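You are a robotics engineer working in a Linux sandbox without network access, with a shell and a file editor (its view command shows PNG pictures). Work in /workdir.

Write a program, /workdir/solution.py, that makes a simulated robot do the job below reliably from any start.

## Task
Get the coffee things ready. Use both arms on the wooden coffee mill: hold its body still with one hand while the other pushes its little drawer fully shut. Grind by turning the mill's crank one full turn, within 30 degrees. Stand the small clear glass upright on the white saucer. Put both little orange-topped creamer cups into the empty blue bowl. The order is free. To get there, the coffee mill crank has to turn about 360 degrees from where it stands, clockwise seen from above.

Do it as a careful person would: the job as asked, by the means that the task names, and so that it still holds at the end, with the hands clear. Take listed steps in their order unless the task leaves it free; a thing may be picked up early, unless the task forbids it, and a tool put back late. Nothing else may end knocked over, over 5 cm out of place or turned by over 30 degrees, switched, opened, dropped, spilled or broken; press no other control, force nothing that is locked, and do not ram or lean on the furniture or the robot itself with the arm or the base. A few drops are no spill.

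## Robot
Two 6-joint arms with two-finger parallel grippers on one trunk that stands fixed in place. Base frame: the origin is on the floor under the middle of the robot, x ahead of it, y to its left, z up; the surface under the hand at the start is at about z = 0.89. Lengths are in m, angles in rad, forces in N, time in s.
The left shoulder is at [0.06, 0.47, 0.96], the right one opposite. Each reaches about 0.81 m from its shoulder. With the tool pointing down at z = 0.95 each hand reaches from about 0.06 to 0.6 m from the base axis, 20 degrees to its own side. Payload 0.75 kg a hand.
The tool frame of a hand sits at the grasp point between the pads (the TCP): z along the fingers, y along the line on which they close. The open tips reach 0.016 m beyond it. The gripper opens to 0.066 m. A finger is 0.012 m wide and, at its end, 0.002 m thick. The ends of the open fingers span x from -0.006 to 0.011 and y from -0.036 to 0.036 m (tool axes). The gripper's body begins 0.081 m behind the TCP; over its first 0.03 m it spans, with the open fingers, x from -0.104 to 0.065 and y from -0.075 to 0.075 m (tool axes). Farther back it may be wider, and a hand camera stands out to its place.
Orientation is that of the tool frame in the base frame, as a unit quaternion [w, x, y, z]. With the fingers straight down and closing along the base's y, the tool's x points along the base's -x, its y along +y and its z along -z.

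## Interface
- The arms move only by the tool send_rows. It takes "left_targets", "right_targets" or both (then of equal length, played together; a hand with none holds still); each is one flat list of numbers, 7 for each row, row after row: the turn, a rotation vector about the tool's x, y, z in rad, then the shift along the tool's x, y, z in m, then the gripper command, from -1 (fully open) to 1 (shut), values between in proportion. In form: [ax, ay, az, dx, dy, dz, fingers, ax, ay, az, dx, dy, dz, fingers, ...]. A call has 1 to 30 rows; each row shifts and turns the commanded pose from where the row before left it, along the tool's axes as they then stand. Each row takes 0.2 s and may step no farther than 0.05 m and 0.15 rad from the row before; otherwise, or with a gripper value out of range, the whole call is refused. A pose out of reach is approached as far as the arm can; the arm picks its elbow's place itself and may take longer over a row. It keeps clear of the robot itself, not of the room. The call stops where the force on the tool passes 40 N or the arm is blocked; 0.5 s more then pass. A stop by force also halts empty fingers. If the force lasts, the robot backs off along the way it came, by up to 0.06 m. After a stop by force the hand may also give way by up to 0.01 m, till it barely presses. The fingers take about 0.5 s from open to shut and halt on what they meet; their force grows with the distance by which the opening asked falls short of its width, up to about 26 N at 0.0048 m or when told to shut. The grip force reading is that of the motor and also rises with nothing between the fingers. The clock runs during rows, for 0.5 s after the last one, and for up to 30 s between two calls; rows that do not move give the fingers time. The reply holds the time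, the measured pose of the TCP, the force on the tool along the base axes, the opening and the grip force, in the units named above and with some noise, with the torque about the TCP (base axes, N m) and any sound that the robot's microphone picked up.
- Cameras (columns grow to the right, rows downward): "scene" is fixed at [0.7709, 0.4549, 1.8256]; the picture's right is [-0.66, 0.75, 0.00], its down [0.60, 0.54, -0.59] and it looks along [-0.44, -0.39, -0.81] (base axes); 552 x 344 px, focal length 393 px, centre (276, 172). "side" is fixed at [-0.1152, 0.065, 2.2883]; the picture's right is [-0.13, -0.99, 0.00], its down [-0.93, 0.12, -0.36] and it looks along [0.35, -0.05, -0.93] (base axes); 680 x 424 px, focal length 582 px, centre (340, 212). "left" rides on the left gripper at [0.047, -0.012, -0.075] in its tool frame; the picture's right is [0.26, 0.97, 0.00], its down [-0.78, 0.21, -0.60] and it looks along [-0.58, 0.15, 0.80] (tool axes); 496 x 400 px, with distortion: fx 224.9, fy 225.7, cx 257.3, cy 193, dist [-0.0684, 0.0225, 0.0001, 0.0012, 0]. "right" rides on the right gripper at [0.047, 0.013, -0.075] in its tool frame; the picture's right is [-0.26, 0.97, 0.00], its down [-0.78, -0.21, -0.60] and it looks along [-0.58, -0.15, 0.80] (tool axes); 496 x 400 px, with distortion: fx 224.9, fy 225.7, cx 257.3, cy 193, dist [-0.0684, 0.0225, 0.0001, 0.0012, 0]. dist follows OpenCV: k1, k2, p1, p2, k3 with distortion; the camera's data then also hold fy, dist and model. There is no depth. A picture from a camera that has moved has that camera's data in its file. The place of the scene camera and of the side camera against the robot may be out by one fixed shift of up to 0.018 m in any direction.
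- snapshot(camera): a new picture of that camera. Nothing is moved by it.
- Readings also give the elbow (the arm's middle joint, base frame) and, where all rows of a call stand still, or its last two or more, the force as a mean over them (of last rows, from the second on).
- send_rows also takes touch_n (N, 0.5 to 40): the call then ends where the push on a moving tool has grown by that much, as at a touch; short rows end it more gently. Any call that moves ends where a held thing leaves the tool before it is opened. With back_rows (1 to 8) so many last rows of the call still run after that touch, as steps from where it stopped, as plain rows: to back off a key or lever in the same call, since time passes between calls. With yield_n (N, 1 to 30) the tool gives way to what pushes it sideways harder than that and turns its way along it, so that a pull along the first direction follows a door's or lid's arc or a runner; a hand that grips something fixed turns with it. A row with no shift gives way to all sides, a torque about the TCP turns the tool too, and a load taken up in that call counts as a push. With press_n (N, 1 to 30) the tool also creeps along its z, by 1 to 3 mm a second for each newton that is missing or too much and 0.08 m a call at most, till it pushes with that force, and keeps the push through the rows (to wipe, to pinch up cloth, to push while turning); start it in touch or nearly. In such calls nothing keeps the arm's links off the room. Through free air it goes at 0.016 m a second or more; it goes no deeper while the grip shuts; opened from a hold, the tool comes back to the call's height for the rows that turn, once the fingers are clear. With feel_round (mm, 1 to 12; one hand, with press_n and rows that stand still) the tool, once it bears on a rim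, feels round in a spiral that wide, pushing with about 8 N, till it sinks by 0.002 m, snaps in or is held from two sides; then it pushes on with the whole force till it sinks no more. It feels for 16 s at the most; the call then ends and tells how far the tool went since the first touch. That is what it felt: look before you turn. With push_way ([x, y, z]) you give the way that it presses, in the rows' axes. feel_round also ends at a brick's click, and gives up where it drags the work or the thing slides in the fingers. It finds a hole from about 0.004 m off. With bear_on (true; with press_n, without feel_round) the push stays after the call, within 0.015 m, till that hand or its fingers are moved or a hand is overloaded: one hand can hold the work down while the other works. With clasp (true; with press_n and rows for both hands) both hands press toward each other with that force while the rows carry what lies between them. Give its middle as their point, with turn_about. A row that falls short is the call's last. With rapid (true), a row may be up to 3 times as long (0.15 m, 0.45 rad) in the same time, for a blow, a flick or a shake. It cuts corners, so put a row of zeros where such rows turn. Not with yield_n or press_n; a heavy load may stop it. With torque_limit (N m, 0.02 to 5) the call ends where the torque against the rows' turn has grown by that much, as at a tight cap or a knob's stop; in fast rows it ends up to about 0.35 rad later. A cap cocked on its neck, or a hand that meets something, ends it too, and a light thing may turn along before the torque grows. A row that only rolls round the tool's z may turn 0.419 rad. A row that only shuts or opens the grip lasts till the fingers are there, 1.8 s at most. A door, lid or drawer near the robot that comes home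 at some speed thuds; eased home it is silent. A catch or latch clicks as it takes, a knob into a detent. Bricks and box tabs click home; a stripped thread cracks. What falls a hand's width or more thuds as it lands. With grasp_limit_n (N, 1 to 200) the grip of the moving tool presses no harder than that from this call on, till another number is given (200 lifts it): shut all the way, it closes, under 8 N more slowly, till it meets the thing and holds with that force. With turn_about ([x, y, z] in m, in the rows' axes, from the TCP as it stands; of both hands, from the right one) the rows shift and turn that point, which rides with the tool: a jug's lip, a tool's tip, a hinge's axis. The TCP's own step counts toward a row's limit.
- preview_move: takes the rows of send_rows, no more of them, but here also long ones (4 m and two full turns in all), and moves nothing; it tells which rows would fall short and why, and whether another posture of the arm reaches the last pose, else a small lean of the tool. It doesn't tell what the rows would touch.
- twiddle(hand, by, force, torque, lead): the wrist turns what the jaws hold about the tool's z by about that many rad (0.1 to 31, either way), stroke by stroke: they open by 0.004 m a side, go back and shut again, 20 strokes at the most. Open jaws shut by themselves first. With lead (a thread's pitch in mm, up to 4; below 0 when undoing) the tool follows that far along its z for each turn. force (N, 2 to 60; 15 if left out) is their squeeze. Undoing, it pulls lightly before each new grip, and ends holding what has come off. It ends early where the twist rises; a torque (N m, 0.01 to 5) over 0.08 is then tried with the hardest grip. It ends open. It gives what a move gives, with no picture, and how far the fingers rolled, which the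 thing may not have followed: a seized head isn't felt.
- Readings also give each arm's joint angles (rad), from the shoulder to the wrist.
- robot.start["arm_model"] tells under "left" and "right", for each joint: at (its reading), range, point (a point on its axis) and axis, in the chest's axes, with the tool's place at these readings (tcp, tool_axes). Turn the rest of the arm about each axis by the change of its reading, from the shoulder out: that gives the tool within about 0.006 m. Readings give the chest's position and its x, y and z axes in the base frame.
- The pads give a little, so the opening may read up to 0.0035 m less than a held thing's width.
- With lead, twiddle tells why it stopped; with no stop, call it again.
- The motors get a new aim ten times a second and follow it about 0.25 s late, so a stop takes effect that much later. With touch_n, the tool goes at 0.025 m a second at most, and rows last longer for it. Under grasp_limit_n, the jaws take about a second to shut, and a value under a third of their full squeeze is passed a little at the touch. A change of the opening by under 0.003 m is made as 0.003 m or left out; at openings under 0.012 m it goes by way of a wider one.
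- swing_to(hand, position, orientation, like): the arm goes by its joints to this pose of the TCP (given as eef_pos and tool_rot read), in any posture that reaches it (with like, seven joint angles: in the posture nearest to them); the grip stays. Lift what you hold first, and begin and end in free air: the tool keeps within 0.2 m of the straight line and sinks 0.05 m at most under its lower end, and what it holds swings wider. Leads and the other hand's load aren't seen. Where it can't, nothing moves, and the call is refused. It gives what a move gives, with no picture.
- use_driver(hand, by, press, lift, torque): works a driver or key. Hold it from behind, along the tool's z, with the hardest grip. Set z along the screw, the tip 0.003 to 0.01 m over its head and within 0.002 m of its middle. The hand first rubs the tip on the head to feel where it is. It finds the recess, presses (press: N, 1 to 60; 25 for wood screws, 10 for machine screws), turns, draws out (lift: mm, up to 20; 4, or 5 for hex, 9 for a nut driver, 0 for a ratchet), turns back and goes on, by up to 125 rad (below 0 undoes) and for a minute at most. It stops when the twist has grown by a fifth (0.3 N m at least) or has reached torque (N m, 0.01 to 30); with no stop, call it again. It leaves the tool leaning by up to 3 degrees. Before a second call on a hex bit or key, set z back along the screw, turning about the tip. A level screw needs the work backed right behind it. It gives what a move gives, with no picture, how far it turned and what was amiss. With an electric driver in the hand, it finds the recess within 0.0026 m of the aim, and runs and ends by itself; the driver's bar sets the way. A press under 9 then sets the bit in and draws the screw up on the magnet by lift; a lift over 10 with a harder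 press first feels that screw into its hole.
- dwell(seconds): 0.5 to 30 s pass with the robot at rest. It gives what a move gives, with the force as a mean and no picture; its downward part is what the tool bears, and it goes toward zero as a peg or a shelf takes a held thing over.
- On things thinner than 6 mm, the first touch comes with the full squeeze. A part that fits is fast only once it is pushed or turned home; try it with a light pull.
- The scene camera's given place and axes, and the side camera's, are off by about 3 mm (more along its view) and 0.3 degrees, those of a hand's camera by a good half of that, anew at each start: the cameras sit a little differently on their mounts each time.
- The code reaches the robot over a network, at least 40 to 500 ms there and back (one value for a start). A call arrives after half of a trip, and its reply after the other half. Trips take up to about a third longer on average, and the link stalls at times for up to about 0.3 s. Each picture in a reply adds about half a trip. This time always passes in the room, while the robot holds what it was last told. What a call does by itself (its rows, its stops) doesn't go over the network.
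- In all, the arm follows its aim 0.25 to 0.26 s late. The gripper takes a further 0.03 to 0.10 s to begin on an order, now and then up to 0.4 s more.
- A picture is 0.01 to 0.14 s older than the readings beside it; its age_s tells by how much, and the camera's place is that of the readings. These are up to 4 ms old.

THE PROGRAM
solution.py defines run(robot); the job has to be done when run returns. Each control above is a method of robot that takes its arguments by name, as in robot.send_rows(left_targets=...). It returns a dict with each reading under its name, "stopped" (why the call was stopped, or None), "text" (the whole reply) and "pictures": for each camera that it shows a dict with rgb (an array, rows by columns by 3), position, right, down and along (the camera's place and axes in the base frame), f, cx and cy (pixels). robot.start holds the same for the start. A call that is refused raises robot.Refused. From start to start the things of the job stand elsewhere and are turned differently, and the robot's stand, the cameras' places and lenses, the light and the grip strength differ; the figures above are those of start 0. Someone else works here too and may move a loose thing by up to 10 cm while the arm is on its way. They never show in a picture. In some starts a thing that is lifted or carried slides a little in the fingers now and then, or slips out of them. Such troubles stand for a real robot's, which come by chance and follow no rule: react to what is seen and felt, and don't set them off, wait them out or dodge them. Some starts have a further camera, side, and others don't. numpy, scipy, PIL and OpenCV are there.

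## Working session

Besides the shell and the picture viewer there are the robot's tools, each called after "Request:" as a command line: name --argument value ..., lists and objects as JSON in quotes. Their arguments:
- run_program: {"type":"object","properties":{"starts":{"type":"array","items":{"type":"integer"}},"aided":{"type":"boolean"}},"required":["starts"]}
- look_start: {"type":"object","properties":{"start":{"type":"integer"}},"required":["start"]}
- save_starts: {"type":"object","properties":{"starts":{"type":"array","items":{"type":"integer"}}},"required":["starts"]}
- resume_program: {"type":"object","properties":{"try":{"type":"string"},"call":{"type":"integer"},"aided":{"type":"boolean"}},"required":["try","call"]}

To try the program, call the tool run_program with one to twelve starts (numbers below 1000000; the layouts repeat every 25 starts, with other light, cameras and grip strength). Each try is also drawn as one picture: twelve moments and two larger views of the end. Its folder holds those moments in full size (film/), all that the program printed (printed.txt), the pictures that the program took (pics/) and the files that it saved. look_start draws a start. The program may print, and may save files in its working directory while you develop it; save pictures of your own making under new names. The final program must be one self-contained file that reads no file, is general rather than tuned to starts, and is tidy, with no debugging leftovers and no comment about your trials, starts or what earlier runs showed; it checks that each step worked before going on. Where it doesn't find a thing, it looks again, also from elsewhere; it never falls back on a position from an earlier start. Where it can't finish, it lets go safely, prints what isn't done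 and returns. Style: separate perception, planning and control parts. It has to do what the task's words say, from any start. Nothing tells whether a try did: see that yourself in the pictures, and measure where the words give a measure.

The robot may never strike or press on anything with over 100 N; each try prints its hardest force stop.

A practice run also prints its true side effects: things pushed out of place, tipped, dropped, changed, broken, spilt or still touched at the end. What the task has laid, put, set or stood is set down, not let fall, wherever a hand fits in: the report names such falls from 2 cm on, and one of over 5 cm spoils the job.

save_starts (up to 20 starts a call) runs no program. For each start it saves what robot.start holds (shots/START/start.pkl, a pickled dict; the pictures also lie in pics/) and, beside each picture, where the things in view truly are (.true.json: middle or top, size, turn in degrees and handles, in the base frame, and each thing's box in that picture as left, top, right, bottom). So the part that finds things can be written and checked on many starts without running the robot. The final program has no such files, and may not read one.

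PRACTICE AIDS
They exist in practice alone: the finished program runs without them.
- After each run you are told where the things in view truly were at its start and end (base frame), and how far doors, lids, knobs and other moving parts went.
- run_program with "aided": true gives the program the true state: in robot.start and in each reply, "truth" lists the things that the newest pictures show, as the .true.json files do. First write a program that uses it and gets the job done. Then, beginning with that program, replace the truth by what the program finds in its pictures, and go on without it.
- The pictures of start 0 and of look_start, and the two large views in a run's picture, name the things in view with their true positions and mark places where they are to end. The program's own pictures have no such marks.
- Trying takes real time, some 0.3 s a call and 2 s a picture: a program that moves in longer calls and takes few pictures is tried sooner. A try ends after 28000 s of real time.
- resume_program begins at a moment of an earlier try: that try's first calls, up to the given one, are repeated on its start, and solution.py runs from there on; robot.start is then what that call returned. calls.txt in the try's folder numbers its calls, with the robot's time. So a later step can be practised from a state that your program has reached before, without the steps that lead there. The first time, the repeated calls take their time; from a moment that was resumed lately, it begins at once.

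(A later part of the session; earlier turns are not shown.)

```bash
cd /workdir; cat src/c_view.py src/d_match.py
```

```text
# ======================================================================================
# Perception: pictures
# ======================================================================================

def ramp(value, low, high):
    """0 at low, 1 at high, whichever of the two is the greater."""
    return np.clip((value - low) / (high - low), 0, 1)


def table_grid(xs, ys, step):
    x, y = np.meshgrid(np.arange(xs[0], xs[1], step), np.arange(ys[0], ys[1], step), indexing="ij")
    return np.column_stack([x.ravel(), y.ravel(), np.full(x.size, TABLE_Z)])


class View:
    """A picture with its camera. Colours are taken relative to the table's, which takes out
    the light and the camera's cast. `tcp` is given for a camera that rides on a hand."""

    def __init__(self, picture, tcp=None, hidden=(), known_table=None):
        self.rgb = np.asarray(picture["rgb"], np.float32) + 4
        self.position = np.asarray(picture["position"], float)
        u, _, vt = np.linalg.svd(np.column_stack([picture["right"], picture["down"], picture["along"]]))
        self.axes = u @ vt
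        self.focal = np.array([picture["f"], picture.get("fy", picture["f"])])
        self.centre = np.array([picture["cx"], picture["cy"]])
        self.dist = np.asarray(picture.get("dist", np.zeros(5)), float)
        self.tcp = tcp
        self.clear = np.ones(self.rgb.shape[:2], np.float32)
        for corners in hidden:
            self.hide(corners)
        self.table = self._table_colour(known_table)
        self._maps = {}

    def project(self, points):
        """Pixels of the points; those behind or far beside the camera land outside the picture."""
        local = (points - self.position) @ self.axes
        depth = np.maximum(local[..., 2], 1e-3)
        x, y = np.clip(local[..., 0] / depth, -3, 3), np.clip(local[..., 1] / depth, -3, 3)
        if self.dist.any():
            k1, k2, p1, p2, k3 = self.dist
            r = x * x + y * y
            gain = 1 + r * (k1 + r * (k2 + r * k3))
            x, y = (x * gain + 2 * p1 * x * y + p2 * (r + 2 * x * x),
                    y * gain + p1 * (r + 2 * y * y) + 2 * p2 * x * y)
        return np.stack([x, y], -1) * self.focal + self.centre

    @staticmethod
    def sample(image, pixels):
        """The image at these pixels (rows by columns by 2); 0 outside it."""
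        return cv2.remap(image, pixels.astype(np.float32), None, cv2.INTER_LINEAR)

    def hide(self, corners, margin=4):
        """Leave out the pixels that this convex solid covers."""
        share = np.linspace(0, 1, 9)[:, None, None, None]
        points = (corners[:, None] * share + corners[None] * (1 - share)).reshape(-1, 3)
        local = (points - self.position) @ self.axes
        points = points[np.hypot(local[:, 0], local[:, 1]) < 2.2 * local[:, 2]]
        if len(points) > 2:
            hull = cv2.convexHull(self.project(points).round().astype(np.int32))
            cv2.fillConvexPoly(self.clear, hull, 0)
            cv2.polylines(self.clear, [hull], True, 0, 2 * margin)

    def _table_colour(self, known):
        spots = table_grid((0.28, 0.8), (-0.55, 0.4), 0.01)
        if self.tcp is not None:
            spots = spots[np.linalg.norm(spots - self.position, axis=1) < 0.45]
        if len(spots):
            pixels = self.project(spots)[None]
            colours = self.sample(self.rgb, pixels)[0][self.sample(self.clear, pixels)[0] > 0.99]
            red, green, blue = colours.T
            colours = colours[(green > 70) & (red > green) & (red < 1.45 * green)
                              & (blue < 0.88 * red) & (blue > 0.4 * red)]
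            if len(colours) > (0 if known is None else 150):
                return np.median(colours, axis=0)
        return np.array([206, 185, 145], np.float32) if known is None else known

    def material(self, name):
        """Two maps of a material: how like it each pixel is, and a sharp one that drops at its edge."""
        if name not in self._maps:
            shade = cv2.GaussianBlur(self.rgb, (0, 0), 0.7) / self.table
            self._maps[name] = tuple(np.ascontiguousarray(m, np.float32) for m in material_maps(name, shade))
        return self._maps[name]


def material_maps(name, shade):
    red, green, blue = shade.transpose(2, 0, 1)
    light, redness, blueness = np.log(green), np.log(red / green), np.log(blue / green)
    cool = blueness - redness
    if name == "lid":
        return ramp(redness, 0.1, 0.2) * ramp(blueness, -0.18, -0.32) * ramp(blueness, -0.95, -0.75), -blue
    if name == "blue":
        return ramp(cool, 0.3, 0.55) * ramp(light, 0.15, 0.0) * ramp(light, -1.5, -1.1), blue - red
    if name == "white":
        return ramp(cool, 0.12, 0.24) * ramp(cool, 0.7, 0.55) * ramp(light, -0.15, 0.0), blue
    if name == "wood":
        return ramp(np.log(blue), -0.4, -0.7) * ramp(cool, -0.02, -0.15), -(green + blue) / 2
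    if name == "knob":
        return ramp(redness, 0.05, 0.2) * ramp(light, -0.1, -0.4), redness - 0.5 * green
    # The planks are bluer where they are lighter; glass dims them without making them browner.
    on_table = ramp(light, -0.75, -0.55) * ramp(np.abs(redness), 0.22, 0.14) * ramp(np.abs(blueness), 0.32, 0.22)
    if name == "glass":
        return on_table, 0.7 * cool - light
    return on_table, cool


# ======================================================================================
# Perception: matching shapes to pictures
# ======================================================================================

FAINT = {"glass": 0.07, "glass floor": 0.06}  # see-through materials: the step that counts in full


def outline_corners(outline, place):
    rotation = turn(UP * place.yaw)
    return [part @ rotation.T + place.foot for part in outline.parts(place)]


def trace(view, parts, spacing):
    """Points round the common outline of convex parts, some pixels apart. Each is given as two
    corners (indices into the stacked parts) and the share of the way from the one to the other."""
    local = (np.vstack(parts) - view.position) @ view.axes
    depth = np.maximum(local[:, 2], 0.01)
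    flat = (local[:, :2] / depth[:, None] * view.focal).astype(np.float32)
    starts = np.cumsum([0] + [len(part) for part in parts])
    hulls = [cv2.convexHull(flat[a:b], returnPoints=False).ravel() + a for a, b in zip(starts, starts[1:])]
    first, second, shares = [], [], []
    for hull in hulls:
        after = np.roll(hull, -1)
        lengths = np.linalg.norm(flat[after] - flat[hull], axis=1)
        ends = np.concatenate([[0], np.cumsum(lengths)])
        steps = np.arange(spacing / 2, ends[-1], spacing)
        edge = np.searchsorted(ends, steps) - 1
        a, b, share = hull[edge], after[edge], (steps - ends[edge]) / lengths[edge]
        spots = flat[a] + (flat[b] - flat[a]) * share[:, None]
        free = np.ones(len(steps), bool)
        for other in hulls:
            if other is not hull:
                way = flat[np.roll(other, -1)] - flat[other]
                outward = way[:, ::-1] * [1, -1] / (np.linalg.norm(way, axis=1)[:, None] + 1e-9)
                free &= ((spots[:, None] - flat[other]) * outward).sum(-1).max(1) > 1.5
        share = share * depth[a] / (share * depth[a] + (1 - share) * depth[b])
        first.append(a[free]), second.append(b[free]), shares.append(share[free])
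    return np.concatenate(first), np.concatenate(second), np.concatenate(shares)[:, None]


def pixels_per_metre(view, point):
    return view.focal[0] / max((point - view.position) @ view.axes[:, 2], 0.03)


def outline_pixels(view, corners, traced, shifts=0.0):
    """Pixels and outward normals of traced points."""
    first, second, share = traced
    way = corners[second] - corners[first]
    points = corners[first] + way * share + shifts
    pixels = view.project(points)
    tangent = view.project(points + way * 0.01) - pixels
    return pixels, tangent[..., ::-1] * [1, -1] / (np.linalg.norm(tangent, axis=-1, keepdims=True) + 1e-9)


def outline_scores(view, outline, place, shifts):
    """For each shift of the place: how well the picture shows the outline (up to 1), and how
    much of it is in sight."""
    parts = outline_corners(outline, place)
    corners = np.vstack(parts)
    scale = pixels_per_metre(view, corners.mean(0))
    traced = trace(view, parts, max(1.5, np.ptp(corners, axis=0).max() * scale / 16))
    if not len(traced[0]):
        return np.zeros(len(shifts)), np.zeros(len(shifts))
    pixels, normals = outline_pixels(view, corners, traced, shifts[:, None])
    step = normals * max(1.5, outline.margin * scale)
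    inner, outer = pixels - step, pixels + step
    in_sight = view.sample(view.clear, inner) * view.sample(view.clear, outer)
    likeness, sharp = view.material(outline.material)
    if outline.material in FAINT:
        in_sight *= view.sample(likeness, inner) * view.sample(likeness, outer)
        drop = (view.sample(sharp, inner) - view.sample(sharp, outer)) / FAINT[outline.material]
        evidence = np.clip(drop, -1, 1)
    else:
        evidence = view.sample(likeness, inner) * (1 - view.sample(likeness, outer))
    seen = in_sight.mean(1)
    return (evidence * in_sight).mean(1) / np.maximum(seen, 0.7), seen


def scan(view, model, place, feet):
    """How well the picture shows the model with its foot at each of these points."""
    scores = np.zeros(len(feet))
    tile = 0.08 if view.tcp is None else 0.025
    tiles = np.unique(np.floor(feet[:, :2] / tile), axis=0, return_inverse=True)[1].ravel()
    for group in np.split(np.argsort(tiles, kind="stable"), np.cumsum(np.bincount(tiles))[:-1]):
        middle = feet[group].mean(0)
        found = [outline_scores(view, outline, replace(place, foot=middle), feet[group] - middle)[0]
                 for outline in model]
        scores[group] = np.average(found, axis=0, weights=[2] + [1] * (len(found) - 1))
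    return scores


def peaks(feet, scores, apart, count):
    """The best points of a scan that lie apart from one another, as (foot, score)."""
    scores, best = scores.copy(), []
    while len(best) < count and scores.max() > 0:
        k = scores.argmax()
        best.append((feet[k], scores[k]))
        scores[np.linalg.norm(feet - feet[k], axis=1) < apart] = 0
    return best


@dataclass(frozen=True)
class Fit:
    """A model fitted to a picture. `skew` is the turn by which the hand really differs from its
    reading, `support` the share of the outline in sight that has an edge, `seen` the share in sight."""
    place: Place
    skew: np.ndarray
    support: float
    seen: float


def find_edges(view, material, pixels, normals, reach):
    """Along each normal: how far out the material's edge lies, and whether there is one."""
    offsets = np.arange(-reach - 0.75, reach + 0.8, 0.25)
    line = pixels[:, None] + offsets[:, None] * normals[:, None]
    likeness, sharp = view.material(material)
    values = view.sample(sharp, line)
    drop = values[:, :-6] - values[:, 6:]
    if material in FAINT:
        table = view.sample(likeness, line)
        drop *= table[:, :-6] * table[:, 6:]
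    offsets = offsets[3:-3]
    best = np.argmax(drop * np.exp(-0.5 * (offsets / reach) ** 2), axis=1)
    strong = drop[np.arange(len(best)), best] > 0.2 * FAINT.get(material, 0.25)
    return offsets[best], strong, view.sample(view.clear, line).min(1) > 0.99


def fit(view, model, place, spread, skew=np.zeros(3), skew_spread=0.0, reach=0.008):
    """Draws the model's outlines onto the edges of the picture. `spread` tells how far x, y, z,
    yaw, drawer and crank may be from the given place (0: fixed), `reach` how far edges are sought."""
    prior = np.concatenate([place.foot, [place.yaw, place.drawer, place.crank], skew])
    spreads = np.concatenate([spread, np.full(3, skew_spread)])
    free = np.flatnonzero(spreads)
    pivot = view.position if view.tcp is None else view.tcp

    def parts_at(state, outline):
        rotation = turn(state[6:])
        return [(part - pivot) @ rotation + pivot
                for part in outline_corners(outline, Place(state[:3], *state[3:6]))]

    state = prior.copy()
    scale = pixels_per_metre(view, np.vstack(parts_at(state, model[0])).mean(0))
    widest = float(np.clip(reach * scale, 2, 20))
    support = seen = 0.0
    for search in np.maximum(widest * np.array([1, 1, 0.6, 0.4, 0.25, 0.15, 0.1]), 1.5):
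        rows, gaps, counts = [], [], np.zeros(2)
        for outline in model:
            parts = parts_at(state, outline)
            traced = trace(view, parts, 2.0 if view.tcp is None else 3.0)
            if not len(traced[0]):
                continue
            pixels, normals = outline_pixels(view, np.vstack(parts), traced)
            gap, strong, in_sight = find_edges(view, outline.material, pixels, normals, search)
            moves = [outline_pixels(view, np.vstack(parts_at(state + 1e-5 * np.eye(9)[k], outline)), traced)[0]
                     - pixels for k in free]
            use = strong & in_sight
            rows.append((np.array(moves) * normals).sum(-1).T[use] / 1e-5)
            gaps.append(gap[use])
            counts += len(use), in_sight.sum()
        if sum(map(len, gaps)) < 8:
            return Fit(place, skew, 0.0, 0.0)
        rows, gaps = np.vstack(rows), np.concatenate(gaps)
        step = np.zeros(len(free))
        for _ in range(4):
            # Neighbouring points err alike, so all of them count as some two dozen good ones.
            weights = 100 / len(gaps) / (1 + ((gaps - rows @ step) / max(0.3 * search, 0.5)) ** 2)
            step = np.linalg.solve(rows.T @ (rows * weights[:, None]) + np.diag(spreads[free] ** -2.0),
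                                   rows.T @ (weights * gaps) + (prior - state)[free] / spreads[free] ** 2)
        state[free] += step
        support, seen = (np.abs(gaps - rows @ step) < 0.9).sum() / counts[1], counts[1] / counts[0]
    return Fit(Place(state[:3], *state[3:6]), state[6:], float(support), float(seen))
```

```bash
cd /workdir; cat dev/base.py dev/lib.py dev/t5.py dev/data.py dev/showlog.py dev/show.py dev/mont.py
```

```text
import numpy as np, pickle, time, cv2
from scipy.spatial.transform import Rotation as Rot
np.set_printoptions(precision=4,suppress=True,linewidth=160)
SH={'left':np.array([0.06,0.47,0.96]),'right':np.array([0.06,-0.47,0.96])}
def pose(r,h):
    q=r[h+'_tool_rot']; return np.array(r[h+'_eef_pos']),Rot.from_quat([q[1],q[2],q[3],q[0]]).as_matrix()
def frame(yaw,tilt,roll=0):
    yaw,tilt=np.radians([yaw,tilt])
    z=np.array([np.sin(tilt)*np.cos(yaw),np.sin(tilt)*np.sin(yaw),-np.cos(tilt)]); y=np.array([-np.sin(yaw),np.cos(yaw),0])
    return np.c_[np.cross(y,z),y,z]@Rot.from_euler('z',roll,degrees=True).as_matrix()
def bearing(h,p): return np.degrees(np.arctan2(p[1]-SH[h][1],p[0]-SH[h][0]))
def U(a): return np.array([np.cos(np.radians(a)),np.sin(np.radians(a)),0])
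Z=np.array([0,0,1.])
LOG=[]
class Arm:
    def __init__(s,robot,h):
        s.robot=robot;s.h=h;s.r=robot.start;s.p,s.R=pose(s.r,h);s.g=-1
    def rows(s,pts,step,astep):
        out=[];p0,R0=s.p,s.R
        for p1,R1 in pts:
            rv=Rot.from_matrix(R0.T@R1).as_rotvec()
            n=max(1,int(np.ceil(max(np.linalg.norm(p1-p0)/step,np.linalg.norm(rv)/astep))))
            R=R0
            for i in range(n):
                out.append([float(x) for x in list(rv/n)+list(R.T@(p1-p0)/n)+[s.g]])
                R=R@Rot.from_rotvec(rv/n).as_matrix()
            p0,R0=p1,R1
        return out
    def path(s,pts,step=0.03,astep=0.1,**kw):
        rows=s.rows(pts,step,astep)
        for i in range(0,len(rows),30):
            s.r=s.robot.send_rows(**{s.h+'_targets':sum(rows[i:i+30],[])},**kw)
            if s.r['stopped']:
                print('STOP',s.h,s.r['stopped']); print(s.r['text']); s.p,s.R=pose(s.r,s.h); return s.r
        s.p,s.R=np.array(pts[-1][0]),pts[-1][1]
        return s.r
    def go(s,p,R=None,**kw): return s.path([(np.array(p,float),s.R if R is None else R)],**kw)
    def grip(s,w,**kw):
        s.g=float(np.clip(1-2*w/0.066,-1,1)); s.r=s.robot.send_rows(**{s.h+'_targets':[0,0,0,0,0,0,s.g]},**kw); return s.r
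    def show(s,tag=''):
        pm,Rm=pose(s.r,s.h);r=s.r
        print(tag,s.h,'t',r['clock'],'p',pm,'err',pm-s.p,np.degrees(Rot.from_matrix(Rm@s.R.T).as_rotvec()).round(1),'F',r[s.h+'_wrist_force'],'w',r[s.h+'_gripper_width'],r[s.h+'_grip_force'],'q',r[s.h+'_joint angles'])
    def snap(s,tag='',cam=None):
        r=s.robot.snapshot(camera=cam or s.h)
        LOG.append(dict(tag=tag,h=s.h,cam=cam or s.h,pic=r['pictures'][cam or s.h],r={k:v for k,v in s.r.items() if k!='pictures'},truth=r.get('truth')))
        return r
def thing(T,n): return [t for t in T if t['name']==n]
def dump(robot): pickle.dump(dict(log=LOG,start=robot.start),open('log.pkl','wb'))
class Kin:
    J=[0,1,3,4,5,6]
    def __init__(s,start,h):
        m=start['arm_model'][h]; o=np.array(start['chest position'])
        s.q0=np.array(m['at'])[s.J]; s.pt=np.array(m['point'])[s.J]+o; s.ax=np.array(m['axis'])[s.J]; s.ax/=np.linalg.norm(s.ax,axis=1)[:,None]
        s.rng=np.array(m['range'])[s.J]; s.p0=np.array(m['tcp'])+o; u,_,v=np.linalg.svd(np.array(m['tool_axes']).T); s.R0=u@v
    def fk(s,q,jac=False):
        R=np.eye(3);t=np.zeros(3);A=[];P=[]
        for i in range(6):
            A.append(R@s.ax[i]);P.append(R@s.pt[i]+t)
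            r=cv2.Rodrigues(s.ax[i]*(q[i]-s.q0[i]))[0]
            t=t+R@(s.pt[i]-r@s.pt[i]);R=R@r
        p=R@s.p0+t
        if jac: A=np.array(A);return p,R@s.R0,np.r_[np.cross(A,p-np.array(P)).T,A.T]
        return p,R@s.R0
    def ik(s,p,R,q):
        q=np.array(q,float)
        for _ in range(30):
            pm,Rm,J=s.fk(q,True); e=np.r_[p-pm,0.2*cv2.Rodrigues(R@Rm.T)[0].ravel()]; J[3:]*=0.2
            if np.abs(e).max()<1e-5: break
            d=np.linalg.solve(J.T@J+1e-5*np.eye(6),J.T@e); q=np.clip(q+d/max(1,np.abs(d).max()/0.4),s.rng[:,0],s.rng[:,1])
        return q,np.abs(e).max()
import sys,glob,time,pickle; sys.path.insert(0,'/workdir/dev')
for _f in sorted(glob.glob('/workdir/src/*.py')): exec(compile(open(_f).read(),_f,'exec'))
from data import load,starts
from showlog import getlog,mont
np.set_printoptions(precision=4,suppress=True,linewidth=160)
def T(th,n): return [np.array(t['centre'][:2]+[.89]) for t in th if t['name']==n]
def overlay(view,items,sc=2,gamma=.7,crop=None):
    im=cv2.resize((255*np.clip((view.rgb-4)/255.,0,1)**gamma).astype(np.uint8),None,fx=sc,fy=sc,interpolation=cv2.INTER_CUBIC); allp=[]
    for model,place,skew,col in items:
        piv=view.position if view.tcp is None else view.tcp
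        for o in model:
            parts=[(p-piv)@turn(skew)+piv for p in outline_corners(o,place)]
            px,_=outline_pixels(view,np.vstack(parts),trace(view,parts,3)); allp.append(px)
            for u in px: cv2.circle(im,tuple(np.round(np.clip((u+.5)*sc-.5,-1e4,1e4)*16).astype(int).tolist()),11,col,-1,cv2.LINE_AA,4)
    if crop:
        c=np.clip(np.vstack(allp).mean(0)*sc,0,np.array(im.shape[1::-1])).astype(int); im=np.pad(im,((crop,crop),(crop,crop),(0,0)))[c[1]+crop//2:c[1]+crop//2+crop,c[0]+crop//2:c[0]+crop//2+crop]
    return im
from lib import *
G=table_grid((.22,.86),(-.55,.52),.005)
res={}
t0=time.time()
for i in starts()[:30]:
    s,th=load(i)
    for c in ('scene','side'):
        v=View(s['pictures'][c])
        for n,M in [('creamer cup',CUP),('cereal bowl',BOWL),('saucer',SAUCER),('small glass',GLASS)]:
            sc=scan(v,M,Place(np.zeros(3)),G); tr=T(th,n)
            near=np.array([np.linalg.norm(G-t,axis=1) for t in tr])
            for t,d in zip(tr,near):
                k=np.where(d<.03,sc,-9).argmax(); res.setdefault((n,c),[]).append((i,sc[k],sc[near.min(0)>.05].max(),*(G[k]-t)[:2],*G[np.where(near.min(0)>.05,sc,-9).argmax()][:2]))
print(time.time()-t0)
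for k,r in res.items():
    r=np.array(r); print(k,'true',np.percentile(r[:,1],[0,5,20,50]).round(2),'false',np.percentile(r[:,2],[50,80,95,100]).round(2),'err',np.percentile(np.hypot(r[:,3],r[:,4]),[50,90]).round(3))
    for x in r[r[:,1]<r[:,2]+.1]: print('     ',x.round(2))
import pickle, json, glob, os, numpy as np
def load(i):
    s=pickle.load(open(f'/workdir/shots/{i}/start.pkl','rb'))
    th={}
    for f in glob.glob(f'/workdir/shots/{i}/pics/*.true.json'):
        for t in json.load(open(f))['things']:
            th[(t['name'],tuple(t['centre']))]=t
    return s,list(th.values())
def starts():
    return sorted(int(d) for d in os.listdir('/workdir/shots'))
import sys,glob,pickle; sys.path.insert(0,'/workdir/dev')
from mont import mont
import cv2
def getlog(n): return pickle.load(open(glob.glob(f'/workdir/runs/{int(n):03d}_*')[0]+'/log.pkl','rb'))
if __name__=='__main__':
    D=getlog(sys.argv[1])['log']; cols=int(sys.argv[2]); sc=float(sys.argv[3])
    idx=eval(sys.argv[4]) if len(sys.argv)>4 else range(len(D))
    mont([cv2.resize(D[i]['pic']['rgb'],None,fx=sc,fy=sc,interpolation=cv2.INTER_AREA if sc<1 else cv2.INTER_CUBIC) for i in idx],cols,'/workdir/dev/m.png',[f"{i} {D[i]['tag']}" for i in idx])
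import sys,glob; sys.path.insert(0,'/workdir/dev')
from mont import mont
import cv2
# show.py run cols scale patterns...
run=glob.glob(f'/workdir/runs/{int(sys.argv[1]):03d}_*')[0]; cols=int(sys.argv[2]); sc=float(sys.argv[3])
fs=[]
for p in sys.argv[4:]: fs+=sorted(glob.glob(f'{run}/{p}.png'))
mont([cv2.resize(cv2.imread(f)[:,:,::-1],None,fx=sc,fy=sc,interpolation=cv2.INTER_AREA if sc<1 else cv2.INTER_CUBIC) for f in fs],cols,'/workdir/dev/m.png',[f.split('/')[-1][:-4] for f in fs])
import sys; sys.path.insert(0,'/workdir/dev')
from data import *
import cv2
def mont(ims,cols,path,labels=None):
    h=max(i.shape[0] for i in ims); w=max(i.shape[1] for i in ims)
    rows=(len(ims)+cols-1)//cols
    M=np.zeros((rows*h,cols*w,3),np.uint8)
    for k,im in enumerate(ims):
        if im.ndim==2: im=np.dstack([im]*3)
        im=np.ascontiguousarray(im)
        if labels is not None: cv2.putText(im,str(labels[k]),(4,16),0,0.55,(255,0,255),2)
        M[k//cols*h:k//cols*h+im.shape[0],k%cols*w:k%cols*w+im.shape[1]]=im
    cv2.imwrite(path,M[:,:,::-1])
if __name__=='__main__':
    cam=sys.argv[1]; a,b=int(sys.argv[2]),int(sys.argv[3])
    mont([load(i)[0]['pictures'][cam]['rgb'].copy() for i in range(a,b)],3,'/workdir/dev/m.png' if len(sys.argv)<5 else sys.argv[4],list(range(a,b)))
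```

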